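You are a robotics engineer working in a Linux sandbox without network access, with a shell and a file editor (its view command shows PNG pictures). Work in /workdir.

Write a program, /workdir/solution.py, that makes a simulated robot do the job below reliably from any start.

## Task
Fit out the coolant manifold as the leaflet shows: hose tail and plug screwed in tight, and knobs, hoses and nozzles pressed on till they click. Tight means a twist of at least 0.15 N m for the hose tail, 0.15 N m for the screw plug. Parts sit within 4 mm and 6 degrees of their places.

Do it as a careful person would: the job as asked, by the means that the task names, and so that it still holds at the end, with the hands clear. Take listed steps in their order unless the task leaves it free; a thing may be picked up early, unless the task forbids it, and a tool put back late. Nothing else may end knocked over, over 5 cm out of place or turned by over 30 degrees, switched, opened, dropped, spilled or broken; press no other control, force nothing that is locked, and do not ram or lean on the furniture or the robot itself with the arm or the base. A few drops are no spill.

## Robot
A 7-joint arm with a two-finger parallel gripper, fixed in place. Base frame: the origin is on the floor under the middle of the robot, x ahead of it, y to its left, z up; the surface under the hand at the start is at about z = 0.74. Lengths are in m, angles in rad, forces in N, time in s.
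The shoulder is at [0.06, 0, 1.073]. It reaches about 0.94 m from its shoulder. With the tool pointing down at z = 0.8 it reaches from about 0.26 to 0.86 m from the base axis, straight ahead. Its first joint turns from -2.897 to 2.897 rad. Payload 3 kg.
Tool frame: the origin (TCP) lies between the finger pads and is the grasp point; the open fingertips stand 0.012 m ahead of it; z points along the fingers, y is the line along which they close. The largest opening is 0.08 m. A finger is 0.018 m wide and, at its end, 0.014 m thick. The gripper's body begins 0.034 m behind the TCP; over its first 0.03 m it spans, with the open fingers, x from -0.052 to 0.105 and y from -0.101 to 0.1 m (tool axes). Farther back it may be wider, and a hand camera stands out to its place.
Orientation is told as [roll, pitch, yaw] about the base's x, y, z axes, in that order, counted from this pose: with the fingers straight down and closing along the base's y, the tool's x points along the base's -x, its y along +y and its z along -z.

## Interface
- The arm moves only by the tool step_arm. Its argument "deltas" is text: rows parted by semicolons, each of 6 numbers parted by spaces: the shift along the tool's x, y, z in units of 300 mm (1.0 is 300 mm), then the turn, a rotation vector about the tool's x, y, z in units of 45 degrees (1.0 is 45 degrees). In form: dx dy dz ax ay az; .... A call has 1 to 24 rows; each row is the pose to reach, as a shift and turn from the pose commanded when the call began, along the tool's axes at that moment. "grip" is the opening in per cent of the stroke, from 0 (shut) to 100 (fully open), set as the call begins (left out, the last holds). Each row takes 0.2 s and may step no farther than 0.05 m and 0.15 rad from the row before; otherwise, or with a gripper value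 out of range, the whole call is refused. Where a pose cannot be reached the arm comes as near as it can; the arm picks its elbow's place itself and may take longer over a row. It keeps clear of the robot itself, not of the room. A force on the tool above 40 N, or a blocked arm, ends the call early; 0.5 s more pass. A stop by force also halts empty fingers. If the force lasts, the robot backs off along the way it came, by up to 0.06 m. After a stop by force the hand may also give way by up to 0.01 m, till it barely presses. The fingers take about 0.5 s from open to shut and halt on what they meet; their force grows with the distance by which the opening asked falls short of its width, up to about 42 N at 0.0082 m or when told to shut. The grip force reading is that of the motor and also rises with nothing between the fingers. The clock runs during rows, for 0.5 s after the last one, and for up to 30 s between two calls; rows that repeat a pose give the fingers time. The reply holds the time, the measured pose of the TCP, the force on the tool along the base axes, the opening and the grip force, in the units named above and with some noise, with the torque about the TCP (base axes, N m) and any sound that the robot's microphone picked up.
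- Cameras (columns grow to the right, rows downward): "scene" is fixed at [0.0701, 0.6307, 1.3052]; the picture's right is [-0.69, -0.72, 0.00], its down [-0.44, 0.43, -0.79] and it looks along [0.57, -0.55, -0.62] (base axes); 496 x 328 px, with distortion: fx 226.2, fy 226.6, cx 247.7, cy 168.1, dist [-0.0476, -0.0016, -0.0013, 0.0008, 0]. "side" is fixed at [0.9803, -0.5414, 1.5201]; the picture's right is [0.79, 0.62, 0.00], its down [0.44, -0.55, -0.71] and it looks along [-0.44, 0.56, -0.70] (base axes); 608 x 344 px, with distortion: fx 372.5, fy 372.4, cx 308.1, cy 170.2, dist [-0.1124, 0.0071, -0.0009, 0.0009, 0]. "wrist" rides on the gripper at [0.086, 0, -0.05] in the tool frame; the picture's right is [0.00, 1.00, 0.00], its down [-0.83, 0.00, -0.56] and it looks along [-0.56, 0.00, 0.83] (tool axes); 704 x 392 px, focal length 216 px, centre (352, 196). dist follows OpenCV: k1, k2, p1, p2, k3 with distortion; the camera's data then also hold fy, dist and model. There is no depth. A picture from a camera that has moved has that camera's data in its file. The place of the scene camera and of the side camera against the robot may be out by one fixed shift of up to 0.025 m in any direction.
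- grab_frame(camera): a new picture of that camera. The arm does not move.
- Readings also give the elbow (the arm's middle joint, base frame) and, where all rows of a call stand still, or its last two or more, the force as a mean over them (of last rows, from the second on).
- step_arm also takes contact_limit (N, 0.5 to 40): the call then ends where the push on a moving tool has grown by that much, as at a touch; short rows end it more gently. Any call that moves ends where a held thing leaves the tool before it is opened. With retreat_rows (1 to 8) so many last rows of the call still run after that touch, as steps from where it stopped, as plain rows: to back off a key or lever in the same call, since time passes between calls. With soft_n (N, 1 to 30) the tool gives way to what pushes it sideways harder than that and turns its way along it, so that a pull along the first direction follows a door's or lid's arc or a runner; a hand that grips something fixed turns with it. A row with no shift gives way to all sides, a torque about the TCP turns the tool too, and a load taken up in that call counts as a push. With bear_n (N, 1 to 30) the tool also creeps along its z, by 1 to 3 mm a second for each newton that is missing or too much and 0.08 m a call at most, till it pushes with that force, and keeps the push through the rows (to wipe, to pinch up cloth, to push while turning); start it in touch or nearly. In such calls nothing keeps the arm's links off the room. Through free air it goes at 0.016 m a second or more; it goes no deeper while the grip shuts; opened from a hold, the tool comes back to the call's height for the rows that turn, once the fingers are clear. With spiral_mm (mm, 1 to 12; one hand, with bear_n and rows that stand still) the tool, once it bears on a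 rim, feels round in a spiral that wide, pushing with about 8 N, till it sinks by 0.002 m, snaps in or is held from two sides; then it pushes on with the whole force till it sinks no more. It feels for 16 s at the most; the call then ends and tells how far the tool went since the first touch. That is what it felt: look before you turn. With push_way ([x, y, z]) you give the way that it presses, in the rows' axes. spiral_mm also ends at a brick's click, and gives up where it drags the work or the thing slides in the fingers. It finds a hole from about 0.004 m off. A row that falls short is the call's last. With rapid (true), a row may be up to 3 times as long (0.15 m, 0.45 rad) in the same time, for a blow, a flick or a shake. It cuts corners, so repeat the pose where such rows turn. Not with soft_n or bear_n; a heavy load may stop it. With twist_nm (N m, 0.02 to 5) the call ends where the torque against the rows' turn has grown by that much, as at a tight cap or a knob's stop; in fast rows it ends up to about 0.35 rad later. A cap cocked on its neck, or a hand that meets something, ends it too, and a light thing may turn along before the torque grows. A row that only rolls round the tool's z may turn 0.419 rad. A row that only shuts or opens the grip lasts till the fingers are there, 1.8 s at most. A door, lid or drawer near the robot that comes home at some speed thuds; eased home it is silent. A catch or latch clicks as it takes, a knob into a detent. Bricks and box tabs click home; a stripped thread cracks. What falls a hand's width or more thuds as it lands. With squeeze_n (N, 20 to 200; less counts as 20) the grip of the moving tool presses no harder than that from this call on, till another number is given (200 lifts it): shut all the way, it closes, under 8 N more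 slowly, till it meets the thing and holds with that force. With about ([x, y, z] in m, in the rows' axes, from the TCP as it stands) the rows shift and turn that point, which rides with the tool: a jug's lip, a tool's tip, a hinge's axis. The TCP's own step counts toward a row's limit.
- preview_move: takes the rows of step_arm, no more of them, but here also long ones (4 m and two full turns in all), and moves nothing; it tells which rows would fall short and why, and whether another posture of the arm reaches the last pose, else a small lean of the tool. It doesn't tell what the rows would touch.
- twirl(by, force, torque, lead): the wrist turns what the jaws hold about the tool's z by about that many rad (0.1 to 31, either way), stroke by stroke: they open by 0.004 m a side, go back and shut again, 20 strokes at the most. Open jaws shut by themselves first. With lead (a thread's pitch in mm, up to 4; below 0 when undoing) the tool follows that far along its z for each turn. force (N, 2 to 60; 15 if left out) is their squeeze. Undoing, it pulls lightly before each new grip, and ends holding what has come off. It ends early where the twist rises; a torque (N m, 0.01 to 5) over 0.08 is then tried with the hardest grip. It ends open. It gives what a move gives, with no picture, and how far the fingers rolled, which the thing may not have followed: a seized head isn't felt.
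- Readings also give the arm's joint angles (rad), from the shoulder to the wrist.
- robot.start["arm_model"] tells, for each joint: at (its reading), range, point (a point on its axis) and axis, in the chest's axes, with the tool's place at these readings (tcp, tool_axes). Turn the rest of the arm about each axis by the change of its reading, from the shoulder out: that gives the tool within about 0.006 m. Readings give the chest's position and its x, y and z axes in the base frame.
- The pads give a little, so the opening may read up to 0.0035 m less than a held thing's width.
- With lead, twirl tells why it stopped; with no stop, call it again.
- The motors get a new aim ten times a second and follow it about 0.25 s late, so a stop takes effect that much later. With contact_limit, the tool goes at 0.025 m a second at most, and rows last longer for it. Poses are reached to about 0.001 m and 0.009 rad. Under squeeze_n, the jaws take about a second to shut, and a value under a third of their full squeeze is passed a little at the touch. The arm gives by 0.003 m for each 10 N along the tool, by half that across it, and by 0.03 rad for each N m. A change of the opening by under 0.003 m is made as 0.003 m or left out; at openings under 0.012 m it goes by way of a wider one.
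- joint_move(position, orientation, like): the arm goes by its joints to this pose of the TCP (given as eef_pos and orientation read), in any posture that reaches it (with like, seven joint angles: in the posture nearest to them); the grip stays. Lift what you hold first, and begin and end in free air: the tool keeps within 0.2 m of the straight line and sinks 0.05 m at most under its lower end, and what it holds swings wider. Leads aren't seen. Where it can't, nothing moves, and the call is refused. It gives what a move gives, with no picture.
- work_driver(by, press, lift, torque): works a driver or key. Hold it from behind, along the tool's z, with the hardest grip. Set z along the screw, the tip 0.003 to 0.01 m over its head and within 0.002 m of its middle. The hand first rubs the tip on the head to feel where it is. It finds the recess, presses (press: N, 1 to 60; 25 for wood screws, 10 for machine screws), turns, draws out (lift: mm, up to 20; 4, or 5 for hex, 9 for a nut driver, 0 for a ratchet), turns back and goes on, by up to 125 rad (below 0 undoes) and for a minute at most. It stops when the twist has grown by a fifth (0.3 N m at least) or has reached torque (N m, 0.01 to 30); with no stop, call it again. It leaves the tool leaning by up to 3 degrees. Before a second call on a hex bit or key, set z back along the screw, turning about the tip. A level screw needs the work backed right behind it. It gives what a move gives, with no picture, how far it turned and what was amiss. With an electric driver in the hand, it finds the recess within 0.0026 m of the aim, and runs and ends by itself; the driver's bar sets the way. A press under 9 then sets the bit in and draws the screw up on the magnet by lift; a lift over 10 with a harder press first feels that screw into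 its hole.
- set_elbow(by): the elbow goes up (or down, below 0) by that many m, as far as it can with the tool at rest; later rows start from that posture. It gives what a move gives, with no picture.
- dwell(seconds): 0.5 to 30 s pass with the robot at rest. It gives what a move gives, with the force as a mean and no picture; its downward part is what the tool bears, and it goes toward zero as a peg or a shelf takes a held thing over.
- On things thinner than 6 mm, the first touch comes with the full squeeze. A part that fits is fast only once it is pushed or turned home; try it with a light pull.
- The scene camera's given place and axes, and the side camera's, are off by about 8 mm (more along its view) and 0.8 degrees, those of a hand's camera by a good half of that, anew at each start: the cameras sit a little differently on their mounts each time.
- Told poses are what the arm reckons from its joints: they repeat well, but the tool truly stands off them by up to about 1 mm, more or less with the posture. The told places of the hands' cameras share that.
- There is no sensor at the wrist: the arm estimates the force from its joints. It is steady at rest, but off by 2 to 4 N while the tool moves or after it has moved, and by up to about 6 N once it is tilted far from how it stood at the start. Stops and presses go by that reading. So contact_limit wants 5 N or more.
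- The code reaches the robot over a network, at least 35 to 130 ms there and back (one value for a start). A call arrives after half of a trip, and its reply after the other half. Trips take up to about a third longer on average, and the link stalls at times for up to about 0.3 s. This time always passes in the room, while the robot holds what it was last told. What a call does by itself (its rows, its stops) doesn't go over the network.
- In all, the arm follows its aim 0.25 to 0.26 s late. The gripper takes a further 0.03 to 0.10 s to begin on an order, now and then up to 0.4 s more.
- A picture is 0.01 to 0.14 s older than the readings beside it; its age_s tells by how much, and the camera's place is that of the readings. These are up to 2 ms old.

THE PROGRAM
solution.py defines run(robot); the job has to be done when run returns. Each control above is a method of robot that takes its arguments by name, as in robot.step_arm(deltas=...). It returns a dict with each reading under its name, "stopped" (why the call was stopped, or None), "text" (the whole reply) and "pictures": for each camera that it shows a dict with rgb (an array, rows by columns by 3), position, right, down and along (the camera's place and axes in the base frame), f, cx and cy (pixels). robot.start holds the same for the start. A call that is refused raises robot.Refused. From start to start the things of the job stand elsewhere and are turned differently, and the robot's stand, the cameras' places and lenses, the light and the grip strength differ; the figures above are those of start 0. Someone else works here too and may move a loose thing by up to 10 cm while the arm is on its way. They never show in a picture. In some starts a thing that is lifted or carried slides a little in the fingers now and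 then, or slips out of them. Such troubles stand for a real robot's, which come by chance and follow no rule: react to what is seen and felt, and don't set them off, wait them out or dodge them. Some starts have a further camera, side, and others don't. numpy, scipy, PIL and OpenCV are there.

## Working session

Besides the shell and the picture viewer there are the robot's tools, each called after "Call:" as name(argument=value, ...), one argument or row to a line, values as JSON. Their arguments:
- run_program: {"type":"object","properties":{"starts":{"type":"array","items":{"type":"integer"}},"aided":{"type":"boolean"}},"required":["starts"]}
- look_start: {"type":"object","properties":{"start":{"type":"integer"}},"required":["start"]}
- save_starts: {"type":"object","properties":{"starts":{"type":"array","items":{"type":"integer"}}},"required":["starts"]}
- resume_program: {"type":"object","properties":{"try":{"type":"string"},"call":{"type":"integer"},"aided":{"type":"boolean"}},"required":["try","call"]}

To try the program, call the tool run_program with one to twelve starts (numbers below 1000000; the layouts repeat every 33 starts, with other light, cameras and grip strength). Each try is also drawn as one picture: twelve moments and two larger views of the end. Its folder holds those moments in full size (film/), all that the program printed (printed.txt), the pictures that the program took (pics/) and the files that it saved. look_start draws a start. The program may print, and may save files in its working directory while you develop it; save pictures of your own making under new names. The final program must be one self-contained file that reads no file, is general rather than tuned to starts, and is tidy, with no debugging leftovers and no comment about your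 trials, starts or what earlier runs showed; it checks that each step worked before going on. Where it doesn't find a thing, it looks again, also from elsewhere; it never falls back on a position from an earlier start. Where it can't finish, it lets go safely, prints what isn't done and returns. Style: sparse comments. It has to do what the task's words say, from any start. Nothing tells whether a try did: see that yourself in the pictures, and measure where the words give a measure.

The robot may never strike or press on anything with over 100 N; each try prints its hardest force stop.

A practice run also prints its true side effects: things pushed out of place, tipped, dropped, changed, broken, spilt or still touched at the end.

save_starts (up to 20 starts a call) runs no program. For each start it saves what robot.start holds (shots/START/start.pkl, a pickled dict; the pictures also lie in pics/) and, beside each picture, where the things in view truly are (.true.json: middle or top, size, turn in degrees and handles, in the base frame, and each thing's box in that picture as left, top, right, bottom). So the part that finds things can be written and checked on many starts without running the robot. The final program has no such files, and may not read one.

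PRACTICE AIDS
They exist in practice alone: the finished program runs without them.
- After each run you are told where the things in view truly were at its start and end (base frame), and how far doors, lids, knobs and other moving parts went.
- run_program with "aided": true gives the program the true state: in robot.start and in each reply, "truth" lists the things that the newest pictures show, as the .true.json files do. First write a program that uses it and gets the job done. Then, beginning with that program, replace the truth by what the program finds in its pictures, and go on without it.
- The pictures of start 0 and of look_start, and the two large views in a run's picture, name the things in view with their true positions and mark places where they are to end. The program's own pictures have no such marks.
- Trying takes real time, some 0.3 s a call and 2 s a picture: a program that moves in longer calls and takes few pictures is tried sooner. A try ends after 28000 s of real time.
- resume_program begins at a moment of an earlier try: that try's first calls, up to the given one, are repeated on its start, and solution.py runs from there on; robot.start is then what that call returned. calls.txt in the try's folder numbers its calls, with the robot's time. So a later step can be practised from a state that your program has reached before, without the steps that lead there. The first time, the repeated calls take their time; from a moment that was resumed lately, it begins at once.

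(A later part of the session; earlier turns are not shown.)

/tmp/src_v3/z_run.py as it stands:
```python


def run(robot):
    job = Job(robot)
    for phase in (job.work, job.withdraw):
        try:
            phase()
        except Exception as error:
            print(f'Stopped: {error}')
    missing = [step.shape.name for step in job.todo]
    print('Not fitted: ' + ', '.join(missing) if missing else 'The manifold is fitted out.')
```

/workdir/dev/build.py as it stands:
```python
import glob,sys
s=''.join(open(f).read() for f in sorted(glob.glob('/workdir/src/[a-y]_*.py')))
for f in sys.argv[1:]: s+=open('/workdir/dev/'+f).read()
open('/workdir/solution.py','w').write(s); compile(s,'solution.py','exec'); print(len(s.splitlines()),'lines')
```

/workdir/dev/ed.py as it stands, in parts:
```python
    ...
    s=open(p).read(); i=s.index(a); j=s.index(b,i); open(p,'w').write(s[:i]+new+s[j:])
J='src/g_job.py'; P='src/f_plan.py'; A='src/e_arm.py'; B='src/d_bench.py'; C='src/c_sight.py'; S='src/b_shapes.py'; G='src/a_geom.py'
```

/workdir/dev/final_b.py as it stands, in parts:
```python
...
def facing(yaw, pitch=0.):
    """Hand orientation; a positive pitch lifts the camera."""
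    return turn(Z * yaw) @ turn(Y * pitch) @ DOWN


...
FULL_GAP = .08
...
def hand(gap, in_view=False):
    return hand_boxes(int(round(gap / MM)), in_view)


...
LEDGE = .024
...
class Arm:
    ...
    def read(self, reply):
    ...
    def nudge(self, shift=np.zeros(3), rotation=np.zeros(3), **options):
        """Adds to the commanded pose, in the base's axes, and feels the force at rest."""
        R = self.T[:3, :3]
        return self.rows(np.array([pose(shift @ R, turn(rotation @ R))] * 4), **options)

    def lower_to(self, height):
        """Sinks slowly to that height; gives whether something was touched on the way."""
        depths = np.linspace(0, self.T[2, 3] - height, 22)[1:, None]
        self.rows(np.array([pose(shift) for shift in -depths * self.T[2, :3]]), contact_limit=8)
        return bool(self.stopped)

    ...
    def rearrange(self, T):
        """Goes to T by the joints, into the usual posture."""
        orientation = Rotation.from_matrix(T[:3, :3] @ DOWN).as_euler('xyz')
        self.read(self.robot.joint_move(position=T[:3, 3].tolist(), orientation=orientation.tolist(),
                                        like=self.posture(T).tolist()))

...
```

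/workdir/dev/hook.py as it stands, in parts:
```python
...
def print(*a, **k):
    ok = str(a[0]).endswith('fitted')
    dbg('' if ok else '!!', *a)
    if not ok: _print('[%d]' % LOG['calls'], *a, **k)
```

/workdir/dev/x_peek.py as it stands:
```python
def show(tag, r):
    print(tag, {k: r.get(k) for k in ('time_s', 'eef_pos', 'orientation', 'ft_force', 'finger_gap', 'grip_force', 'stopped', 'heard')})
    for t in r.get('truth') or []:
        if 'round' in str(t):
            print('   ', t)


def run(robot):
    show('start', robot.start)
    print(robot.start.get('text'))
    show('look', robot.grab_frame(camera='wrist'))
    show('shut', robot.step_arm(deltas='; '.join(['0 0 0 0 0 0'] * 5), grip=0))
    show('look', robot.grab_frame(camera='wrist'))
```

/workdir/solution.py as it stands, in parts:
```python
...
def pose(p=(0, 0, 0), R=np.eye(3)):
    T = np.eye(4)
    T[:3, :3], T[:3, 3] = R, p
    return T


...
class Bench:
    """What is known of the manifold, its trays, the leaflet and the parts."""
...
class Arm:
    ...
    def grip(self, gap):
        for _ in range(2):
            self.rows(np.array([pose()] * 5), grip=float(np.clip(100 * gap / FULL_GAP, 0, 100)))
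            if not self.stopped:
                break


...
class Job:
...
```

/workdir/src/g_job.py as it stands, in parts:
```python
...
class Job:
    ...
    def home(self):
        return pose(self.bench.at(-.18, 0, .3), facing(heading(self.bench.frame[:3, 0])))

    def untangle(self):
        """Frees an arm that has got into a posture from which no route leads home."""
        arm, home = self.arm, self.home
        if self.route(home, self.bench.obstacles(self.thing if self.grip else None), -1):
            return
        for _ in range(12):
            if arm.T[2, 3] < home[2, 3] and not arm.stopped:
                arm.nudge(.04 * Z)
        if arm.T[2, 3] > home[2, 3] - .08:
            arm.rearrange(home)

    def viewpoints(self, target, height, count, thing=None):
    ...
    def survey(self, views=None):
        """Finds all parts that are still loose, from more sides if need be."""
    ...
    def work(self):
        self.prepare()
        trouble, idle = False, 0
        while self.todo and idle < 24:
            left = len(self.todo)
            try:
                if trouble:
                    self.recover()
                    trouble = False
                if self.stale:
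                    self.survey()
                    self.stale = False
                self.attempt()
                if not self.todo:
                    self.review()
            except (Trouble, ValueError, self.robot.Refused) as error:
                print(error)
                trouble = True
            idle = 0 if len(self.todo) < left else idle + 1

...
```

Call:
resume_program(
  try="035_start803319",
  call=596,
  aided=true,
)

```text
start 803319: the program ran to its end; ended at 1264 s after 3 calls; force stops 0; side effects: none; picture: runs/036_start803319/film.png
truly, at the start (base frame, m): hose tail middle [0.774, -0.011, 0.751], turned -126.0 degrees; screw plug middle [0.559, -0.414, 0.749], turned 88.0 degrees; tap knob middle [0.655, -0.25, 0.773], turned -91.0 degrees; tap knob middle [0.681, -0.331, 0.773], turned -89.0 degrees; tap knob middle [0.631, -0.365, 0.773], turned -90.0 degrees; short hose middle [0.705, 0.235, 0.8], turned -90.0 degrees; medium hose middle [0.705, 0.365, 0.82], turned -90.0 degrees; long hose middle [0.705, 0.3, 0.84], turned -90.0 degrees; round nozzle middle [0.66, 0.242, 0.787], turned -101.0 degrees; flat nozzle middle [0.631, 0.3, 0.789], turned -90.0 degrees; bent nozzle middle [0.631, 0.358, 0.786], turned -90.0 degrees
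truly, at the end (base frame, m): hose tail middle [0.658, 0.112, 0.789], turned 149.0 degrees; screw plug middle [0.658, -0.112, 0.775], turned 162.0 degrees; tap knob middle [0.637, 0.055, 0.789], turned -76.0 degrees; tap knob middle [0.637, 0.0, 0.789], turned -44.0 degrees; tap knob middle [0.637, -0.055, 0.789], turned 60.0 degrees; short hose middle [0.678, 0.055, 0.816], turned 180.0 degrees; medium hose middle [0.678, 0.0, 0.836], turned -147.0 degrees; long hose middle [0.678, -0.055, 0.856], turned -90.0 degrees; round nozzle middle [0.684, 0.29, 0.787], turned -99.0 degrees; flat nozzle middle [0.631, 0.3, 0.789], turned -90.0 degrees; bent nozzle middle [0.631, 0.358, 0.786], turned -90.0 degrees; leaflet middle [0.932, 0.003, 0.873], turned -86.0 degrees
start {'time_s': 1261.6, 'eef_pos': [0.66, 0.2412, 0.7801], 'orientation': [0.002, 0.0, -0.522], 'ft_force': [0.8, 0.3, -0.8], 'finger_gap': 0.0361, 'grip_force': 0.0, 'stopped': None, 'heard': None}
    {'name': 'round nozzle', 'centre': [0.684, 0.29, 0.787], 'size': [0.024, 0.024, 0.045], 'yaw': -99.0, 'tilt': 0, 'foot_top_z': [0.764, 0.809]}
time_s: 1261.6
eef_pos: [0.66, 0.2412, 0.7801]
orientation: [0.002, 0.0, -0.522]
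ft_force: [0.8, 0.3, -0.8]
mean force: [0.8, 0.25, -0.76]
ft_torque: [0.07, 0.17, 0.17]
finger_gap: 0.0361
grip_force: 0.0
joint angles: [0.904, 0.838, -0.56, 1.773, 0.644, 0.719, 0.515]
elbow: [0.2688, 0.194, 1.2321]
joints allow a turn about the tool's z of: [1.745, -5.061]
chest position: [-0.0001, 0.0001, 1.0731]
chest axes: [[1.0, 0.0, 0.0], [0.0, 1.0, 0.0], [0.0, 0.0, 1.0]]
look {'time_s': None, 'eef_pos': None, 'orientation': None, 'ft_force': None, 'finger_gap': None, 'grip_force': None, 'stopped': None, 'heard': None}
    {'name': 'round nozzle', 'centre': [0.684, 0.29, 0.787], 'size': [0.024, 0.024, 0.045], 'yaw': -99.0, 'tilt': 0, 'foot_top_z': [0.764, 0.809]}
shut {'time_s': 1263.5, 'eef_pos': [0.66, 0.2412, 0.7801], 'orientation': [0.002, 0.0, -0.522], 'ft_force': [0.8, 0.3, -0.7], 'finger_gap': 0.0, 'grip_force': 32.4, 'stopped': None, 'heard': None}
    {'name': 'round nozzle', 'centre': [0.684, 0.29, 0.787], 'size': [0.024, 0.024, 0.045], 'yaw': -99.0, 'tilt': 0, 'foot_top_z': [0.764, 0.809]}
look {'time_s': None, 'eef_pos': None, 'orientation': None, 'ft_force': None, 'finger_gap': None, 'grip_force': None, 'stopped': None, 'heard': None}
    {'name': 'round nozzle', 'centre': [0.684, 0.29, 0.787], 'size': [0.024, 0.024, 0.045], 'yaw': -99.0, 'tilt': 0, 'foot_top_z': [0.764, 0.809]}
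```

```bash
cd /workdir; cp solution.py dev/x_peek.py; cp dev/final_b.py solution.py; ls runs | tail -2; ls runs/$(ls runs | tail -1)/pics
```

```text
035_start958803
036_start803319
651_wrist.json
651_wrist.png
653_wrist.json
653_wrist.png
```

```bash
cd /workdir; sed -i "s/show('shut', robot.step_arm(deltas='; '.join(\['0 0 0 0 0 0'\] \* 5), grip=0))/show('open', robot.step_arm(deltas='; '.join(['0 0 0 0 0 0'] * 5), grip=100))/; /print(robot.start.get('text'))/d" dev/x_peek.py; cp dev/x_peek.py solution.py; tail -5 solution.py
```

```text
def run(robot):
    show('start', robot.start)
    show('look', robot.grab_frame(camera='wrist'))
    show('open', robot.step_arm(deltas='; '.join(['0 0 0 0 0 0'] * 5), grip=100))
    show('look', robot.grab_frame(camera='wrist'))
```

Call:
resume_program(
  try="035_start803319",
  call=600,
  aided=true,
)

```text
start 803319: the program ran to its end; ended at 1270 s after 3 calls; force stops 0; side effects: none; picture: runs/037_start803319/film.png
truly, at the start (base frame, m): hose tail middle [0.774, -0.011, 0.751], turned -126.0 degrees; screw plug middle [0.559, -0.414, 0.749], turned 88.0 degrees; tap knob middle [0.655, -0.25, 0.773], turned -91.0 degrees; tap knob middle [0.681, -0.331, 0.773], turned -89.0 degrees; tap knob middle [0.631, -0.365, 0.773], turned -90.0 degrees; short hose middle [0.705, 0.235, 0.8], turned -90.0 degrees; medium hose middle [0.705, 0.365, 0.82], turned -90.0 degrees; long hose middle [0.705, 0.3, 0.84], turned -90.0 degrees; round nozzle middle [0.66, 0.242, 0.787], turned -101.0 degrees; flat nozzle middle [0.631, 0.3, 0.789], turned -90.0 degrees; bent nozzle middle [0.631, 0.358, 0.786], turned -90.0 degrees
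truly, at the end (base frame, m): hose tail middle [0.658, 0.112, 0.789], turned 149.0 degrees; screw plug middle [0.658, -0.112, 0.775], turned 162.0 degrees; tap knob middle [0.637, 0.055, 0.789], turned -76.0 degrees; tap knob middle [0.637, 0.0, 0.789], turned -44.0 degrees; tap knob middle [0.637, -0.055, 0.789], turned 60.0 degrees; short hose middle [0.678, 0.055, 0.816], turned 180.0 degrees; medium hose middle [0.678, 0.0, 0.836], turned -147.0 degrees; long hose middle [0.678, -0.055, 0.856], turned -90.0 degrees; round nozzle middle [0.693, 0.34, 0.773], turned 125.0 degrees; flat nozzle middle [0.631, 0.3, 0.789], turned -90.0 degrees; bent nozzle middle [0.631, 0.358, 0.786], turned -90.0 degrees; leaflet middle [0.932, 0.003, 0.873], turned -86.0 degrees
start {'time_s': 1267.5, 'eef_pos': [0.66, 0.2415, 0.8158], 'orientation': [0.002, 0.0, -0.522], 'ft_force': [0.9, 0.2, -3.0], 'finger_gap': 0.0, 'grip_force': 32.3, 'stopped': None, 'heard': None}
    {'name': 'round nozzle', 'centre': [0.684, 0.29, 0.787], 'size': [0.024, 0.024, 0.045], 'yaw': -99.0, 'tilt': 0, 'foot_top_z': [0.764, 0.809]}
look {'time_s': None, 'eef_pos': None, 'orientation': None, 'ft_force': None, 'finger_gap': None, 'grip_force': None, 'stopped': None, 'heard': None}
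    {'name': 'round nozzle', 'centre': [0.684, 0.29, 0.787], 'size': [0.024, 0.024, 0.045], 'yaw': -99.0, 'tilt': 0, 'foot_top_z': [0.764, 0.809]}
open {'time_s': 1269.6, 'eef_pos': [0.66, 0.2415, 0.8158], 'orientation': [0.002, 0.0, -0.522], 'ft_force': [0.8, 0.2, -3.1], 'finger_gap': 0.0798, 'grip_force': 0.1, 'stopped': None, 'heard': None}
    {'name': 'round nozzle', 'centre': [0.693, 0.34, 0.773], 'size': [0.024, 0.024, 0.045], 'yaw': 125.0, 'tilt': 103, 'foot_top_z': [0.753, 0.794]}
look {'time_s': None, 'eef_pos': None, 'orientation': None, 'ft_force': None, 'finger_gap': None, 'grip_force': None, 'stopped': None, 'heard': None}
    {'name': 'round nozzle', 'centre': [0.693, 0.34, 0.773], 'size': [0.024, 0.024, 0.045], 'yaw': 125.0, 'tilt': 103, 'foot_top_z': [0.753, 0.794]}
```

```bash
cd /workdir; cp dev/final_b.py solution.py
```

```text
(no output)
```

```bash
cd /workdir; python3 - <<'E'
def sub(p,old,new):
    s=open(p).read(); assert s.count(old)==1,(p,old,s.count(old)); open(p,'w').write(s.replace(old,new))
sub('src/e_arm.py','''    def lower_to(self, height):''','''    def climb(self, height):
        """Goes straight up past that height, or as far as it can."""
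        for _ in range(12):
            if self.T[2, 3] < height and not self.stopped:
                self.nudge(.04 * Z)

    def lower_to(self, height):''')
sub('src/g_job.py','''        for _ in range(12):
            if arm.T[2, 3] < home[2, 3] and not arm.stopped:
                arm.nudge(.04 * Z)
        if arm.T[2, 3] > home[2, 3] - .08:
            arm.rearrange(home)
''','''        arm.climb(home[2, 3])
        if arm.T[2, 3] > home[2, 3] - .08:
            arm.rearrange(home)

    def rise_clear(self):
        """Lifts the hand above every loose part, wherever that stands now."""
        arm = self.arm
        top = self.bench.table + LEDGE + max(step.shape.height for step in self.todo)
        overhang = -(hand(FULL_GAP).corners @ arm.T[2, :3]).min()
        arm.climb(top + overhang + .015)
        self.untangle()
''')
sub('src/g_job.py','''                if self.stale:
                    self.survey()
''','''                if self.stale:
                    self.rise_clear()
                    self.survey()
''')
E
python3 dev/build.py ../src/z_run.py; cp solution.py dev/final_c.py; awk 'length>120' solution.py | wc -l; diff dev/final_b.py solution.py
python3 - <<'E'
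import sys; sys.path.insert(0,'/workdir')
import solution as s
for p in (0,-35,-55,45): print(p, -(s.hand(s.FULL_GAP).corners @ s.facing(.3,p*s.DEG)[2]).min())
E
rm -rf __pycache__
```

```text
2003 lines
0
1007a1008,1013
>     def climb(self, height):
>         """Goes straight up past that height, or as far as it can."""
>         for _ in range(12):
>             if self.T[2, 3] < height and not self.stopped:
>                 self.nudge(.04 * Z)
> 
1354,1356c1360
<         for _ in range(12):
<             if arm.T[2, 3] < home[2, 3] and not arm.stopped:
<                 arm.nudge(.04 * Z)
---
>         arm.climb(home[2, 3])
1359a1364,1371
>     def rise_clear(self):
>         """Lifts the hand above every loose part, wherever that stands now."""
>         arm = self.arm
>         top = self.bench.table + LEDGE + max(step.shape.height for step in self.todo)
>         overhang = -(hand(FULL_GAP).corners @ arm.T[2, :3]).min()
>         arm.climb(top + overhang + .015)
>         self.untangle()
> 
1963a1976
>                     self.rise_clear()
0 0.012499999999999999
-35 0.01665290718847609
-55 0.05172539269037659
45 0.015202795795510775
```

Call:
run_program(
  starts=[803319,624893],
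  aided=false,
)

```text
start 803319: the program ran to its end; ended at 1496 s after 754 calls; force stops 0; side effects: none; picture: runs/038_start803319/film.png
truly, at the start (base frame, m): hose tail middle [0.774, -0.011, 0.751], turned -126.0 degrees; screw plug middle [0.559, -0.414, 0.749], turned 88.0 degrees; tap knob middle [0.655, -0.25, 0.773], turned -91.0 degrees; tap knob middle [0.681, -0.331, 0.773], turned -89.0 degrees; tap knob middle [0.631, -0.365, 0.773], turned -90.0 degrees; short hose middle [0.705, 0.235, 0.8], turned -90.0 degrees; medium hose middle [0.705, 0.365, 0.82], turned -90.0 degrees; long hose middle [0.705, 0.3, 0.84], turned -90.0 degrees; round nozzle middle [0.66, 0.242, 0.787], turned -101.0 degrees; flat nozzle middle [0.631, 0.3, 0.789], turned -90.0 degrees; bent nozzle middle [0.631, 0.358, 0.786], turned -90.0 degrees
truly, at the end (base frame, m): hose tail middle [0.658, 0.112, 0.789], turned 150.0 degrees; screw plug middle [0.658, -0.112, 0.775], turned 177.0 degrees; tap knob middle [0.637, 0.055, 0.789], turned -91.0 degrees; tap knob middle [0.637, -0.055, 0.789], turned -59.0 degrees; tap knob middle [0.637, 0.0, 0.789], turned -16.0 degrees; short hose middle [0.678, 0.055, 0.816], turned -180.0 degrees; medium hose middle [0.678, 0.0, 0.836], turned -148.0 degrees; long hose middle [0.678, -0.055, 0.856], turned -90.0 degrees; round nozzle middle [0.678, 0.055, 0.863], turned -11.0 degrees; flat nozzle middle [0.678, 0.0, 0.905], turned -90.0 degrees; bent nozzle middle [0.678, -0.062, 0.942], turned -90.0 degrees
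hose tail fitted
plug fitted
knob fitted
knob fitted
knob fitted
short hose fitted
medium hose fitted
long hose fitted
round nozzle fitted
flat nozzle fitted
bent nozzle fitted
The manifold is fitted out.

start 624893: the program ran to its end; ended at 2202 s after 1121 calls; force stops 0; side effects: none; picture: runs/038_start624893/film.png
truly, at the start (base frame, m): hose tail middle [0.726, -0.068, 0.751], turned 130.0 degrees; screw plug middle [0.546, -0.361, 0.749], turned -61.0 degrees; tap knob middle [0.692, -0.262, 0.773], turned -112.0 degrees; tap knob middle [0.689, -0.339, 0.773], turned -78.0 degrees; tap knob middle [0.631, -0.365, 0.773], turned -90.0 degrees; short hose middle [0.705, 0.235, 0.8], turned -90.0 degrees; medium hose middle [0.705, 0.365, 0.82], turned -90.0 degrees; long hose middle [0.705, 0.3, 0.84], turned -90.0 degrees; round nozzle middle [0.65, 0.234, 0.787], turned -91.0 degrees; flat nozzle middle [0.631, 0.3, 0.789], turned -90.0 degrees; bent nozzle middle [0.631, 0.358, 0.786], turned -90.0 degrees
truly, at the end (base frame, m): hose tail middle [0.658, 0.112, 0.789], turned -6.0 degrees; screw plug middle [0.658, -0.112, 0.775], turned -147.0 degrees; tap knob middle [0.637, -0.055, 0.789], turned -51.0 degrees; tap knob middle [0.637, 0.055, 0.789], turned -48.0 degrees; tap knob middle [0.637, 0.0, 0.789], turned 60.0 degrees; short hose middle [0.678, 0.055, 0.816], turned 31.0 degrees; medium hose middle [0.678, 0.0, 0.836], turned -147.0 degrees; long hose middle [0.678, -0.055, 0.856], turned -90.0 degrees; round nozzle middle [0.678, 0.055, 0.863], turned -1.0 degrees; flat nozzle middle [0.678, 0.0, 0.905], turned -89.0 degrees; bent nozzle middle [0.678, -0.062, 0.942], turned -91.0 degrees
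something has been moved
hose tail fitted
the arm was stopped: stopped in row 13: the held thing left the tool; the commanded pose is now the measured one
plug fitted
knob fitted
knob fitted
knob fitted
the short hose stayed behind
medium hose fitted
long hose fitted
short hose fitted
round nozzle fitted
the arm was stopped: stopped in row 12: the held thing left the tool; the commanded pose is now the measured one
flat nozzle fitted
bent nozzle fitted
The manifold is fitted out.
```

```bash
cd /workdir; cmp solution.py dev/final_c.py && echo same; cat dev/x_resume.py | head -40; cat > dev/x_clear.py <<'E'


def run(robot):
    def show(tag):
        r = robot.grab_frame(camera='wrist')
        print(tag, job.arm.T[:3, 3].round(3), round(job.arm.gap, 3), [t for t in r.get('truth') or [] if 'round' in t['name']])
    job = Job(robot)
    job.bench = Bench(pose((.6577, 0, .772)))
    job.todo = job.todo[-3:]
    show('start')
    job.rise_clear()
    show('risen')
    job.arm.grip(FULL_GAP)
    show('open')
E
python3 dev/build.py x_clear.py
```

```text
same
def run(robot):
    import os
    LOG['show'] = SHOW
    D = '/workdir/runs/' + RUN
    d = pickle.load(open(D + '/v%03d.pkl' % VIEW, 'rb'))
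    st = pickle.load(open('/workdir/shots/%d/start.pkl' % (int(RUN.split('start')[1]) % 33), 'rb'))
    if os.path.exists(D + '/setup.pkl'): st['arm_model'] = pickle.load(open(D + '/setup.pkl', 'rb'))['model']
    spy = Spy(robot); spy.start = st; LOG['calls'] = CALL
    job = Job(spy); job.eye.mount, job.eye.gain = d['mount'], d['gain']
    job.arm.read(spy.dwell(seconds=.5))
    SH = {s.shape.name: s.shape for s in STEPS}
    job.bench = Bench(d['frame']); job.bench.leaflet = d['leaflet']
    for n, T, s in d['things']:
        t = Thing(SH[n], T); t.seated = s; job.bench.things.append(t)
    job.todo = [s for s in STEPS if not any(t.seated and t.shape is s.shape and norm(t.T[:3, 3] - apply(job.bench.frame, np.array(s.foot) * MM)[0]) < .02 for t in job.bench.things)]
    job.set_up = lambda: None
    try: MAIN(job)
    except Exception: traceback.print_exc(file=__import__('sys').stdout)
    print('real %.0f s, %d calls, %d views' % (time.time() - LOG['t0'], LOG['calls'], LOG['n']))
def MAIN(job): job.work()
2006 lines
```

Call:
resume_program(
  try="035_start803319",
  call=600,
  aided=true,
)

```text
start 803319: the program crashed; ended at 1268 s after 0 calls; force stops 0; side effects: none; picture: runs/039_start803319/film.png
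truly, at the start (base frame, m): hose tail middle [0.774, -0.011, 0.751], turned -126.0 degrees; screw plug middle [0.559, -0.414, 0.749], turned 88.0 degrees; tap knob middle [0.655, -0.25, 0.773], turned -91.0 degrees; tap knob middle [0.681, -0.331, 0.773], turned -89.0 degrees; tap knob middle [0.631, -0.365, 0.773], turned -90.0 degrees; short hose middle [0.705, 0.235, 0.8], turned -90.0 degrees; medium hose middle [0.705, 0.365, 0.82], turned -90.0 degrees; long hose middle [0.705, 0.3, 0.84], turned -90.0 degrees; round nozzle middle [0.66, 0.242, 0.787], turned -101.0 degrees; flat nozzle middle [0.631, 0.3, 0.789], turned -90.0 degrees; bent nozzle middle [0.631, 0.358, 0.786], turned -90.0 degrees
truly, at the end (base frame, m): hose tail middle [0.658, 0.112, 0.789], turned 149.0 degrees; screw plug middle [0.658, -0.112, 0.775], turned 162.0 degrees; tap knob middle [0.637, 0.055, 0.789], turned -76.0 degrees; tap knob middle [0.637, 0.0, 0.789], turned -44.0 degrees; tap knob middle [0.637, -0.055, 0.789], turned 60.0 degrees; short hose middle [0.678, 0.055, 0.816], turned 180.0 degrees; medium hose middle [0.678, 0.0, 0.836], turned -147.0 degrees; long hose middle [0.678, -0.055, 0.856], turned -90.0 degrees; round nozzle middle [0.684, 0.29, 0.787], turned -99.0 degrees; flat nozzle middle [0.631, 0.3, 0.789], turned -90.0 degrees; bent nozzle middle [0.631, 0.358, 0.786], turned -90.0 degrees; leaflet middle [0.932, 0.003, 0.873], turned -86.0 degrees
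Traceback (most recent call last):
  File "solution.py", line 1999, in run
    job = Job(robot)
  File "solution.py", line 1295, in __init__
    self.robot, self.arm, self.eye = robot, Arm(robot), Eye(robot.start)
                                                        ~~~^^^^^^^^^^^^^
  File "solution.py", line 307, in __init__
    pixels = start['pictures']['wrist']['rgb'][:240].reshape(-1, 3).astype(np.float32)
             ~~~~~~~~~~~~~~~~~^^^^^^^^^
KeyError: 'wrist'
```

```bash
cd /workdir; cp dev/final_c.py solution.py; tail -12 solution.py
```

```text
            self.travel(self.home)


def run(robot):
    job = Job(robot)
    for phase in (job.work, job.withdraw):
        try:
            phase()
        except Exception as error:
            print(f'Stopped: {error}')
    missing = [step.shape.name for step in job.todo]
    print('Not fitted: ' + ', '.join(missing) if missing else 'The manifold is fitted out.')
```

```bash
cd /workdir; sed -i "s/^    job = Job(robot)$/    robot.start['pictures'] = robot.grab_frame(camera='wrist')['pictures']\n    job = Job(robot)/" dev/x_clear.py; python3 dev/build.py x_clear.py
```

```text
2007 lines
```

Call:
resume_program(
  try="035_start803319",
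  call=600,
  aided=true,
)

```text
start 803319: the program ran to its end; ended at 1271 s after 6 calls; force stops 0; side effects: none; picture: runs/040_start803319/film.png
truly, at the start (base frame, m): hose tail middle [0.774, -0.011, 0.751], turned -126.0 degrees; screw plug middle [0.559, -0.414, 0.749], turned 88.0 degrees; tap knob middle [0.655, -0.25, 0.773], turned -91.0 degrees; tap knob middle [0.681, -0.331, 0.773], turned -89.0 degrees; tap knob middle [0.631, -0.365, 0.773], turned -90.0 degrees; short hose middle [0.705, 0.235, 0.8], turned -90.0 degrees; medium hose middle [0.705, 0.365, 0.82], turned -90.0 degrees; long hose middle [0.705, 0.3, 0.84], turned -90.0 degrees; round nozzle middle [0.66, 0.242, 0.787], turned -101.0 degrees; flat nozzle middle [0.631, 0.3, 0.789], turned -90.0 degrees; bent nozzle middle [0.631, 0.358, 0.786], turned -90.0 degrees
truly, at the end (base frame, m): hose tail middle [0.658, 0.112, 0.789], turned 149.0 degrees; screw plug middle [0.658, -0.112, 0.775], turned 162.0 degrees; tap knob middle [0.637, 0.055, 0.789], turned -76.0 degrees; tap knob middle [0.637, 0.0, 0.789], turned -44.0 degrees; tap knob middle [0.637, -0.055, 0.789], turned 60.0 degrees; short hose middle [0.678, 0.055, 0.816], turned 180.0 degrees; medium hose middle [0.678, 0.0, 0.836], turned -147.0 degrees; long hose middle [0.678, -0.055, 0.856], turned -90.0 degrees; round nozzle middle [0.684, 0.29, 0.787], turned -99.0 degrees; flat nozzle middle [0.631, 0.3, 0.789], turned -90.0 degrees; bent nozzle middle [0.631, 0.358, 0.786], turned -90.0 degrees; leaflet middle [0.932, 0.003, 0.873], turned -86.0 degrees
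start [0.66  0.242 0.816] 0.0 [{'name': 'round nozzle', 'centre': [0.684, 0.29, 0.787], 'size': [0.024, 0.024, 0.045], 'yaw': -99.0, 'tilt': 0, 'foot_top_z': [0.764, 0.809]}]
risen [0.66  0.241 0.855] 0.0 [{'name': 'round nozzle', 'centre': [0.684, 0.29, 0.787], 'size': [0.024, 0.024, 0.045], 'yaw': -99.0, 'tilt': 0, 'foot_top_z': [0.764, 0.809]}]
open [0.66  0.241 0.855] 0.08 [{'name': 'round nozzle', 'centre': [0.684, 0.29, 0.787], 'size': [0.024, 0.024, 0.045], 'yaw': -99.0, 'tilt': 0, 'foot_top_z': [0.764, 0.809]}]
```

```bash
cd /workdir; cp dev/final_c.py solution.py; wc -l solution.py
```

```text
2003 solution.py
```

Call:
run_program(
  starts=[111213,133342,166679,204818,237451,299987],
  aided=false,
)

```text
start 111213: the program ran to its end; ended at 1839 s after 907 calls; force stops 0; side effects: none; picture: runs/041_start111213/film.png
truly, at the start (base frame, m): hose tail middle [0.82, 0.074, 0.751], turned -150.0 degrees; screw plug middle [0.511, 0.328, 0.749], turned 178.0 degrees; tap knob middle [0.775, 0.301, 0.773], turned -48.0 degrees; tap knob middle [0.781, 0.207, 0.773], turned -67.0 degrees; tap knob middle [0.828, 0.179, 0.773], turned -49.0 degrees; short hose middle [0.439, 0.63, 0.8], turned -45.0 degrees; medium hose middle [0.347, 0.722, 0.82], turned -45.0 degrees; long hose middle [0.393, 0.676, 0.84], turned -45.0 degrees; round nozzle middle [0.386, 0.577, 0.787], turned -45.0 degrees; flat nozzle middle [0.34, 0.623, 0.789], turned -45.0 degrees; bent nozzle middle [0.299, 0.664, 0.786], turned -45.0 degrees
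truly, at the end (base frame, m): hose tail middle [0.492, 0.509, 0.789], turned 164.0 degrees; screw plug middle [0.651, 0.351, 0.775], turned -118.0 degrees; tap knob middle [0.595, 0.376, 0.789], turned 1.0 degrees; tap knob middle [0.518, 0.454, 0.789], turned -81.0 degrees; tap knob middle [0.557, 0.415, 0.789], turned 17.0 degrees; short hose middle [0.547, 0.483, 0.816], turned -135.0 degrees; medium hose middle [0.586, 0.444, 0.836], turned -103.0 degrees; long hose middle [0.624, 0.405, 0.856], turned 0.0 degrees; round nozzle middle [0.547, 0.483, 0.863], turned 91.0 degrees; flat nozzle middle [0.586, 0.444, 0.905], turned -45.0 degrees; bent nozzle middle [0.629, 0.4, 0.942], turned -48.0 degrees; leaflet middle [0.703, 0.596, 0.873], turned -54.0 degrees
the arm was stopped: stopped in row 6: the held thing left the tool; the commanded pose is now the measured one
hose tail fitted
the arm was stopped: stopped in row 6: the held thing left the tool; the commanded pose is now the measured one
plug fitted
knob fitted
knob fitted
something has been moved
knob fitted
short hose fitted
medium hose fitted
long hose fitted
round nozzle fitted
flat nozzle fitted
bent nozzle fitted
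The manifold is fitted out.

start 133342: the program ran to its end; ended at 1563 s after 754 calls; force stops 0; side effects: none; picture: runs/041_start133342/film.png
truly, at the start (base frame, m): hose tail middle [0.76, -0.312, 0.751], turned -20.0 degrees; screw plug middle [0.55, -0.259, 0.749], turned -36.0 degrees; tap knob middle [0.655, -0.252, 0.773], turned -85.0 degrees; tap knob middle [0.631, -0.3, 0.773], turned -90.0 degrees; tap knob middle [0.704, -0.331, 0.773], turned -102.0 degrees; short hose middle [0.705, 0.235, 0.8], turned -90.0 degrees; medium hose middle [0.705, 0.365, 0.82], turned -90.0 degrees; long hose middle [0.705, 0.3, 0.84], turned -90.0 degrees; round nozzle middle [0.631, 0.235, 0.787], turned -90.0 degrees; flat nozzle middle [0.631, 0.3, 0.789], turned -90.0 degrees; bent nozzle middle [0.631, 0.358, 0.786], turned -90.0 degrees
truly, at the end (base frame, m): hose tail middle [0.658, 0.112, 0.789], turned 118.0 degrees; screw plug middle [0.658, -0.112, 0.775], turned 39.0 degrees; tap knob middle [0.637, 0.055, 0.789], turned 6.0 degrees; tap knob middle [0.637, 0.0, 0.789], turned -135.0 degrees; tap knob middle [0.637, -0.055, 0.789], turned -162.0 degrees; short hose middle [0.678, 0.055, 0.816], turned 180.0 degrees; medium hose middle [0.678, 0.0, 0.836], turned -146.0 degrees; long hose middle [0.678, -0.055, 0.856], turned -90.0 degrees; round nozzle middle [0.678, 0.055, 0.863], turned 45.0 degrees; flat nozzle middle [0.678, 0.0, 0.905], turned -90.0 degrees; bent nozzle middle [0.678, -0.062, 0.942], turned -90.0 degrees
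the arm was stopped: stopped in row 12: the held thing left the tool; the commanded pose is now the measured one
hose tail fitted
plug fitted
knob fitted
knob fitted
knob fitted
short hose fitted
medium hose fitted
long hose fitted
round nozzle fitted
flat nozzle fitted
bent nozzle fitted
The manifold is fitted out.

start 166679: the program ran to its end; ended at 1465 s after 708 calls; force stops 0; side effects: none; picture: runs/041_start166679/film.png
truly, at the start (base frame, m): hose tail middle [0.703, 0.153, 0.751], turned 65.0 degrees; screw plug middle [0.586, 0.267, 0.749], turned 174.0 degrees; tap knob middle [0.714, 0.352, 0.773], turned -34.0 degrees; tap knob middle [0.677, 0.284, 0.773], turned -31.0 degrees; tap knob middle [0.779, 0.281, 0.773], turned -70.0 degrees; short hose middle [0.368, 0.7, 0.8], turned -45.0 degrees; medium hose middle [0.276, 0.792, 0.82], turned -45.0 degrees; long hose middle [0.322, 0.746, 0.84], turned -45.0 degrees; round nozzle middle [0.315, 0.647, 0.787], turned -45.0 degrees; flat nozzle middle [0.269, 0.693, 0.789], turned -45.0 degrees; bent nozzle middle [0.228, 0.734, 0.786], turned -45.0 degrees
truly, at the end (base frame, m): hose tail middle [0.422, 0.58, 0.789], turned -141.0 degrees; screw plug middle [0.58, 0.421, 0.775], turned -66.0 degrees; tap knob middle [0.486, 0.486, 0.789], turned 56.0 degrees; tap knob middle [0.447, 0.525, 0.789], turned 13.0 degrees; tap knob middle [0.525, 0.447, 0.789], turned -11.0 degrees; short hose middle [0.476, 0.554, 0.816], turned -135.0 degrees; medium hose middle [0.515, 0.515, 0.836], turned -102.0 degrees; long hose middle [0.554, 0.476, 0.856], turned 0.0 degrees; round nozzle middle [0.476, 0.554, 0.863], turned 90.0 degrees; flat nozzle middle [0.515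, 0.515, 0.905], turned -45.0 degrees; bent nozzle middle [0.559, 0.471, 0.942], turned -45.0 degrees
hose tail fitted
plug fitted
knob fitted
knob fitted
knob fitted
short hose fitted
medium hose fitted
long hose fitted
round nozzle fitted
flat nozzle fitted
bent nozzle fitted
The manifold is fitted out.

start 204818: the program ran to its end; ended at 1438 s after 680 calls; force stops 0; side effects: none; picture: runs/041_start204818/film.png
truly, at the start (base frame, m): hose tail middle [0.746, -0.166, 0.751], turned 13.0 degrees; screw plug middle [0.79, -0.16, 0.749], turned 22.0 degrees; tap knob middle [0.693, -0.371, 0.773], turned -65.0 degrees; tap knob middle [0.626, -0.415, 0.773], turned -86.0 degrees; tap knob middle [0.631, -0.465, 0.773], turned -90.0 degrees; short hose middle [0.705, 0.135, 0.8], turned -90.0 degrees; medium hose middle [0.705, 0.265, 0.82], turned -90.0 degrees; long hose middle [0.705, 0.2, 0.84], turned -90.0 degrees; round nozzle middle [0.653, 0.144, 0.787], turned -97.0 degrees; flat nozzle middle [0.631, 0.2, 0.789], turned -90.0 degrees; bent nozzle middle [0.631, 0.258, 0.786], turned -90.0 degrees
truly, at the end (base frame, m): hose tail middle [0.658, 0.012, 0.789], turned 117.0 degrees; screw plug middle [0.658, -0.212, 0.775], turned 122.0 degrees; tap knob middle [0.637, -0.045, 0.789], turned -34.0 degrees; tap knob middle [0.637, -0.155, 0.789], turned -70.0 degrees; tap knob middle [0.637, -0.1, 0.789], turned 33.0 degrees; short hose middle [0.678, -0.045, 0.816], turned 180.0 degrees; medium hose middle [0.678, -0.1, 0.836], turned -148.0 degrees; long hose middle [0.678, -0.155, 0.856], turned -90.0 degrees; round nozzle middle [0.678, -0.045, 0.863], turned -21.0 degrees; flat nozzle middle [0.678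, -0.099, 0.906], turned -90.0 degrees; bent nozzle middle [0.678, -0.162, 0.942], turned -90.0 degrees
hose tail fitted
plug fitted
knob fitted
knob fitted
knob fitted
short hose fitted
medium hose fitted
long hose fitted
round nozzle fitted
flat nozzle fitted
bent nozzle fitted
The manifold is fitted out.

start 237451: the program ran to its end; ended at 1665 s after 794 calls; force stops 0; side effects: none; picture: runs/041_start237451/film.png
truly, at the start (base frame, m): hose tail middle [0.75, 0.361, 0.751], turned 144.0 degrees; screw plug middle [0.708, 0.114, 0.749], turned -90.0 degrees; tap knob middle [0.805, 0.256, 0.773], turned -41.0 degrees; tap knob middle [0.862, 0.207, 0.773], turned -48.0 degrees; tap knob middle [0.844, 0.153, 0.773], turned -50.0 degrees; short hose middle [0.474, 0.594, 0.8], turned -45.0 degrees; medium hose middle [0.382, 0.686, 0.82], turned -45.0 degrees; long hose middle [0.428, 0.64, 0.84], turned -45.0 degrees; round nozzle middle [0.443, 0.567, 0.787], turned -48.0 degrees; flat nozzle middle [0.375, 0.587, 0.789], turned -45.0 degrees; bent nozzle middle [0.334, 0.628, 0.786], turned -45.0 degrees
truly, at the end (base frame, m): hose tail middle [0.528, 0.474, 0.789], turned -151.0 degrees; screw plug middle [0.686, 0.315, 0.775], turned 27.0 degrees; tap knob middle [0.553, 0.418, 0.789], turned -86.0 degrees; tap knob middle [0.631, 0.341, 0.789], turned 19.0 degrees; tap knob middle [0.592, 0.38, 0.789], turned -20.0 degrees; short hose middle [0.582, 0.447, 0.816], turned -102.0 degrees; medium hose middle [0.621, 0.409, 0.836], turned -102.0 degrees; long hose middle [0.66, 0.37, 0.856], turned 0.0 degrees; round nozzle middle [0.582, 0.447, 0.863], turned 41.0 degrees; flat nozzle middle [0.621, 0.409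, 0.906], turned -45.0 degrees; bent nozzle middle [0.665, 0.365, 0.942], turned -44.0 degrees
hose tail fitted
plug fitted
knob fitted
knob fitted
something has been moved
knob fitted
short hose fitted
medium hose fitted
long hose fitted
round nozzle fitted
flat nozzle fitted
bent nozzle fitted
The manifold is fitted out.

start 299987: the program ran to its end; ended at 1715 s after 844 calls; force stops 0; side effects: none; picture: runs/041_start299987/film.png
truly, at the start (base frame, m): hose tail middle [0.714, -0.2, 0.751], turned 108.0 degrees; screw plug middle [0.627, -0.509, 0.749], turned 68.0 degrees; tap knob middle [0.654, -0.3, 0.773], turned -66.0 degrees; tap knob middle [0.672, -0.362, 0.773], turned -106.0 degrees; tap knob middle [0.631, -0.415, 0.773], turned -90.0 degrees; short hose middle [0.705, 0.185, 0.8], turned -90.0 degrees; medium hose middle [0.705, 0.315, 0.82], turned -90.0 degrees; long hose middle [0.705, 0.25, 0.84], turned -90.0 degrees; round nozzle middle [0.66, 0.19, 0.787], turned -103.0 degrees; flat nozzle middle [0.631, 0.25, 0.789], turned -90.0 degrees; bent nozzle middle [0.631, 0.308, 0.786], turned -90.0 degrees
truly, at the end (base frame, m): hose tail middle [0.658, 0.062, 0.789], turned 60.0 degrees; screw plug middle [0.658, -0.162, 0.775], turned 117.0 degrees; tap knob middle [0.637, 0.005, 0.789], turned -36.0 degrees; tap knob middle [0.637, -0.05, 0.789], turned -46.0 degrees; tap knob middle [0.637, -0.105, 0.789], turned 60.0 degrees; short hose middle [0.678, 0.005, 0.816], turned -180.0 degrees; medium hose middle [0.678, -0.05, 0.836], turned -148.0 degrees; long hose middle [0.678, -0.105, 0.856], turned -90.0 degrees; round nozzle middle [0.678, 0.005, 0.863], turned -13.0 degrees; flat nozzle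 middle [0.678, -0.05, 0.905], turned -90.0 degrees; bent nozzle middle [0.678, -0.112, 0.942], turned -90.0 degrees
hose tail fitted
plug fitted
knob fitted
knob fitted
knob fitted
short hose fitted
medium hose fitted
long hose fitted
round nozzle fitted
flat nozzle fitted
the arm was stopped: stopped in row 10: the held thing left the tool; the commanded pose is now the measured one
bent nozzle fitted
The manifold is fitted out.
```

Call:
run_program(
  starts=[322207,358861,417736,452390,488015,563344],
  aided=false,
)

```text
start 322207: the program ran to its end; ended at 1451 s after 734 calls; force stops 0; side effects: none; picture: runs/042_start322207/film.png
truly, at the start (base frame, m): hose tail middle [0.667, 0.528, 0.751], turned 63.0 degrees; screw plug middle [0.619, 0.493, 0.749], turned 11.0 degrees; tap knob middle [0.68, 0.386, 0.773], turned -59.0 degrees; tap knob middle [0.63, 0.34, 0.773], turned -39.0 degrees; tap knob middle [0.71, 0.291, 0.773], turned -24.0 degrees; short hose middle [0.333, 0.736, 0.8], turned -45.0 degrees; medium hose middle [0.241, 0.828, 0.82], turned -45.0 degrees; long hose middle [0.287, 0.782, 0.84], turned -45.0 degrees; round nozzle middle [0.292, 0.716, 0.787], turned -47.0 degrees; flat nozzle middle [0.234, 0.729, 0.789], turned -45.0 degrees; bent nozzle middle [0.193, 0.77, 0.786], turned -45.0 degrees
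truly, at the end (base frame, m): hose tail middle [0.386, 0.615, 0.789], turned 165.0 degrees; screw plug middle [0.545, 0.457, 0.775], turned 146.0 degrees; tap knob middle [0.451, 0.521, 0.789], turned -74.0 degrees; tap knob middle [0.412, 0.56, 0.789], turned -101.0 degrees; tap knob middle [0.489, 0.482, 0.789], turned -39.0 degrees; short hose middle [0.441, 0.589, 0.816], turned -136.0 degrees; medium hose middle [0.48, 0.55, 0.836], turned -90.0 degrees; long hose middle [0.518, 0.511, 0.856], turned -33.0 degrees; round nozzle middle [0.441, 0.589, 0.863], turned 29.0 degrees; flat nozzle middle [0.48, 0.55, 0.905], turned -45.0 degrees; bent nozzle middle [0.524, 0.506, 0.942], turned -44.0 degrees
hose tail fitted
plug fitted
knob fitted
knob fitted
knob fitted
short hose fitted
long hose fitted
medium hose fitted
round nozzle fitted
flat nozzle fitted
bent nozzle fitted
The manifold is fitted out.

start 358861: the program ran to its end; ended at 1441 s after 709 calls; force stops 0; side effects: none; picture: runs/042_start358861/film.png
truly, at the start (base frame, m): hose tail middle [0.61, -0.215, 0.751], turned 19.0 degrees; screw plug middle [0.762, -0.374, 0.749], turned 69.0 degrees; tap knob middle [0.705, -0.316, 0.773], turned -102.0 degrees; tap knob middle [0.691, -0.38, 0.773], turned -90.0 degrees; tap knob middle [0.643, -0.402, 0.773], turned -86.0 degrees; short hose middle [0.705, 0.185, 0.8], turned -90.0 degrees; medium hose middle [0.705, 0.315, 0.82], turned -90.0 degrees; long hose middle [0.705, 0.25, 0.84], turned -90.0 degrees; round nozzle middle [0.649, 0.197, 0.787], turned -91.0 degrees; flat nozzle middle [0.631, 0.25, 0.789], turned -90.0 degrees; bent nozzle middle [0.631, 0.308, 0.786], turned -90.0 degrees
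truly, at the end (base frame, m): hose tail middle [0.658, 0.062, 0.789], turned -121.0 degrees; screw plug middle [0.658, -0.162, 0.775], turned 137.0 degrees; tap knob middle [0.637, 0.005, 0.789], turned -117.0 degrees; tap knob middle [0.637, -0.05, 0.789], turned -105.0 degrees; tap knob middle [0.637, -0.105, 0.789], turned -101.0 degrees; short hose middle [0.678, 0.005, 0.816], turned -180.0 degrees; medium hose middle [0.678, -0.05, 0.836], turned -148.0 degrees; long hose middle [0.678, -0.105, 0.856], turned -90.0 degrees; round nozzle middle [0.678, 0.005, 0.863], turned 104.0 degrees; flat nozzle middle [0.678, -0.05, 0.905], turned -90.0 degrees; bent nozzle middle [0.678, -0.112, 0.942], turned -89.0 degrees
hose tail fitted
plug fitted
knob fitted
knob fitted
knob fitted
short hose fitted
medium hose fitted
long hose fitted
round nozzle fitted
flat nozzle fitted
bent nozzle fitted
The manifold is fitted out.

start 417736: the program ran to its end; ended at 1670 s after 836 calls; force stops 0; side effects: none; picture: runs/042_start417736/film.png
truly, at the start (base frame, m): hose tail middle [0.76, -0.312, 0.751], turned -20.0 degrees; screw plug middle [0.55, -0.259, 0.749], turned -36.0 degrees; tap knob middle [0.655, -0.252, 0.773], turned -85.0 degrees; tap knob middle [0.631, -0.3, 0.773], turned -90.0 degrees; tap knob middle [0.704, -0.331, 0.773], turned -102.0 degrees; short hose middle [0.705, 0.235, 0.8], turned -90.0 degrees; medium hose middle [0.705, 0.365, 0.82], turned -90.0 degrees; long hose middle [0.705, 0.3, 0.84], turned -90.0 degrees; round nozzle middle [0.631, 0.235, 0.787], turned -90.0 degrees; flat nozzle middle [0.631, 0.3, 0.789], turned -90.0 degrees; bent nozzle middle [0.631, 0.358, 0.786], turned -90.0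 degrees
truly, at the end (base frame, m): hose tail middle [0.658, 0.112, 0.789], turned 162.0 degrees; screw plug middle [0.658, -0.112, 0.775], turned 42.0 degrees; tap knob middle [0.637, 0.0, 0.789], turned -70.0 degrees; tap knob middle [0.637, 0.055, 0.789], turned -135.0 degrees; tap knob middle [0.637, -0.055, 0.789], turned -147.0 degrees; short hose middle [0.678, 0.055, 0.816], turned -180.0 degrees; medium hose middle [0.678, 0.0, 0.836], turned -147.0 degrees; long hose middle [0.678, -0.055, 0.856], turned -90.0 degrees; round nozzle middle [0.678, 0.055, 0.863], turned 45.0 degrees; flat nozzle middle [0.678, 0.0, 0.905], turned -90.0 degrees; bent nozzle middle [0.678, -0.062, 0.942], turned -89.0 degrees
something has been moved
the hose tail has slid in the fingers
hose tail fitted
plug fitted
knob fitted
knob fitted
knob fitted
short hose fitted
medium hose fitted
long hose fitted
round nozzle fitted
flat nozzle fitted
bent nozzle fitted
The manifold is fitted out.

start 452390: the program ran to its end; ended at 1575 s after 785 calls; force stops 0; side effects: none; picture: runs/042_start452390/film.png
truly, at the start (base frame, m): hose tail middle [0.793, -0.351, 0.751], turned 109.0 degrees; screw plug middle [0.749, -0.056, 0.749], turned 171.0 degrees; tap knob middle [0.632, -0.251, 0.773], turned -97.0 degrees; tap knob middle [0.631, -0.3, 0.773], turned -90.0 degrees; tap knob middle [0.631, -0.365, 0.773], turned -90.0 degrees; short hose middle [0.705, 0.235, 0.8], turned -90.0 degrees; medium hose middle [0.705, 0.365, 0.82], turned -90.0 degrees; long hose middle [0.705, 0.3, 0.84], turned -90.0 degrees; round nozzle middle [0.65, 0.24, 0.787], turned -84.0 degrees; flat nozzle middle [0.631, 0.3, 0.789], turned -90.0 degrees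; bent nozzle middle [0.631, 0.358, 0.786], turned -90.0 degrees
truly, at the end (base frame, m): hose tail middle [0.658, 0.112, 0.789], turned -1.0 degrees; screw plug middle [0.658, -0.112, 0.775], turned 99.0 degrees; tap knob middle [0.637, 0.0, 0.789], turned -22.0 degrees; tap knob middle [0.637, 0.055, 0.789], turned -45.0 degrees; tap knob middle [0.637, -0.055, 0.789], turned 60.0 degrees; short hose middle [0.678, 0.055, 0.816], turned 180.0 degrees; medium hose middle [0.678, 0.0, 0.836], turned -148.0 degrees; long hose middle [0.678, -0.055, 0.856], turned -90.0 degrees; round nozzle middle [0.678, 0.055, 0.863], turned -9.0 degrees; flat nozzle middle [0.678, 0.0, 0.905], turned -90.0 degrees; bent nozzle middle [0.678, -0.062, 0.942], turned -90.0 degrees
something has been moved
hose tail fitted
plug fitted
knob fitted
knob fitted
knob fitted
short hose fitted
medium hose fitted
long hose fitted
round nozzle fitted
flat nozzle fitted
bent nozzle fitted
The manifold is fitted out.

start 488015: the program ran to its end; ended at 1614 s after 809 calls; force stops 0; side effects: none; picture: runs/042_start488015/film.png
truly, at the start (base frame, m): hose tail middle [0.531, 0.37, 0.751], turned 4.0 degrees; screw plug middle [0.762, 0.4, 0.749], turned 76.0 degrees; tap knob middle [0.679, 0.324, 0.773], turned -42.0 degrees; tap knob middle [0.75, 0.288, 0.773], turned -39.0 degrees; tap knob middle [0.739, 0.223, 0.773], turned -45.0 degrees; short hose middle [0.368, 0.7, 0.8], turned -45.0 degrees; medium hose middle [0.276, 0.792, 0.82], turned -45.0 degrees; long hose middle [0.322, 0.746, 0.84], turned -45.0 degrees; round nozzle middle [0.325, 0.672, 0.787], turned -53.0 degrees; flat nozzle middle [0.269, 0.693, 0.789], turned -45.0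 degrees; bent nozzle middle [0.228, 0.734, 0.786], turned -45.0 degrees
truly, at the end (base frame, m): hose tail middle [0.421, 0.58, 0.789], turned 74.0 degrees; screw plug middle [0.58, 0.421, 0.775], turned 90.0 degrees; tap knob middle [0.447, 0.525, 0.789], turned 33.0 degrees; tap knob middle [0.525, 0.447, 0.789], turned 36.0 degrees; tap knob middle [0.486, 0.486, 0.789], turned -74.0 degrees; short hose middle [0.476, 0.554, 0.816], turned -135.0 degrees; medium hose middle [0.515, 0.515, 0.836], turned -102.0 degrees; long hose middle [0.554, 0.476, 0.856], turned 0.0 degrees; round nozzle middle [0.476, 0.554, 0.863], turned 23.0 degrees; flat nozzle middle [0.515, 0.515, 0.906], turned -45.0 degrees; bent nozzle middle [0.559, 0.471, 0.942], turned -45.0 degrees
something has been moved
hose tail fitted
plug fitted
knob fitted
knob fitted
knob fitted
short hose fitted
medium hose fitted
long hose fitted
round nozzle fitted
flat nozzle fitted
bent nozzle fitted
The manifold is fitted out.

start 563344: the program ran to its end; ended at 1461 s after 709 calls; force stops 0; side effects: none; picture: runs/042_start563344/film.png
truly, at the start (base frame, m): hose tail middle [0.821, 0.192, 0.751], turned -72.0 degrees; screw plug middle [0.591, 0.534, 0.749], turned 148.0 degrees; tap knob middle [0.645, 0.36, 0.773], turned -55.0 degrees; tap knob middle [0.681, 0.318, 0.773], turned -48.0 degrees; tap knob middle [0.704, 0.258, 0.773], turned -45.0 degrees; short hose middle [0.333, 0.736, 0.8], turned -45.0 degrees; medium hose middle [0.241, 0.828, 0.82], turned -45.0 degrees; long hose middle [0.287, 0.782, 0.84], turned -45.0 degrees; round nozzle middle [0.28, 0.683, 0.787], turned -45.0 degrees; flat nozzle middle [0.234, 0.729, 0.789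], turned -45.0 degrees; bent nozzle middle [0.193, 0.77, 0.786], turned -45.0 degrees
truly, at the end (base frame, m): hose tail middle [0.386, 0.615, 0.789], turned -105.0 degrees; screw plug middle [0.545, 0.457, 0.775], turned -95.0 degrees; tap knob middle [0.451, 0.521, 0.789], turned -40.0 degrees; tap knob middle [0.412, 0.56, 0.789], turned -17.0 degrees; tap knob middle [0.489, 0.482, 0.789], turned -103.0 degrees; short hose middle [0.441, 0.589, 0.816], turned -135.0 degrees; medium hose middle [0.48, 0.55, 0.836], turned -90.0 degrees; long hose middle [0.518, 0.511, 0.856], turned -33.0 degrees; round nozzle middle [0.441, 0.589, 0.863], turned 91.0 degrees; flat nozzle middle [0.48, 0.55, 0.905], turned -45.0 degrees; bent nozzle middle [0.523, 0.506, 0.942], turned -45.0 degrees
hose tail fitted
plug fitted
knob fitted
knob fitted
knob fitted
short hose fitted
long hose fitted
medium hose fitted
round nozzle fitted
flat nozzle fitted
bent nozzle fitted
The manifold is fitted out.
```

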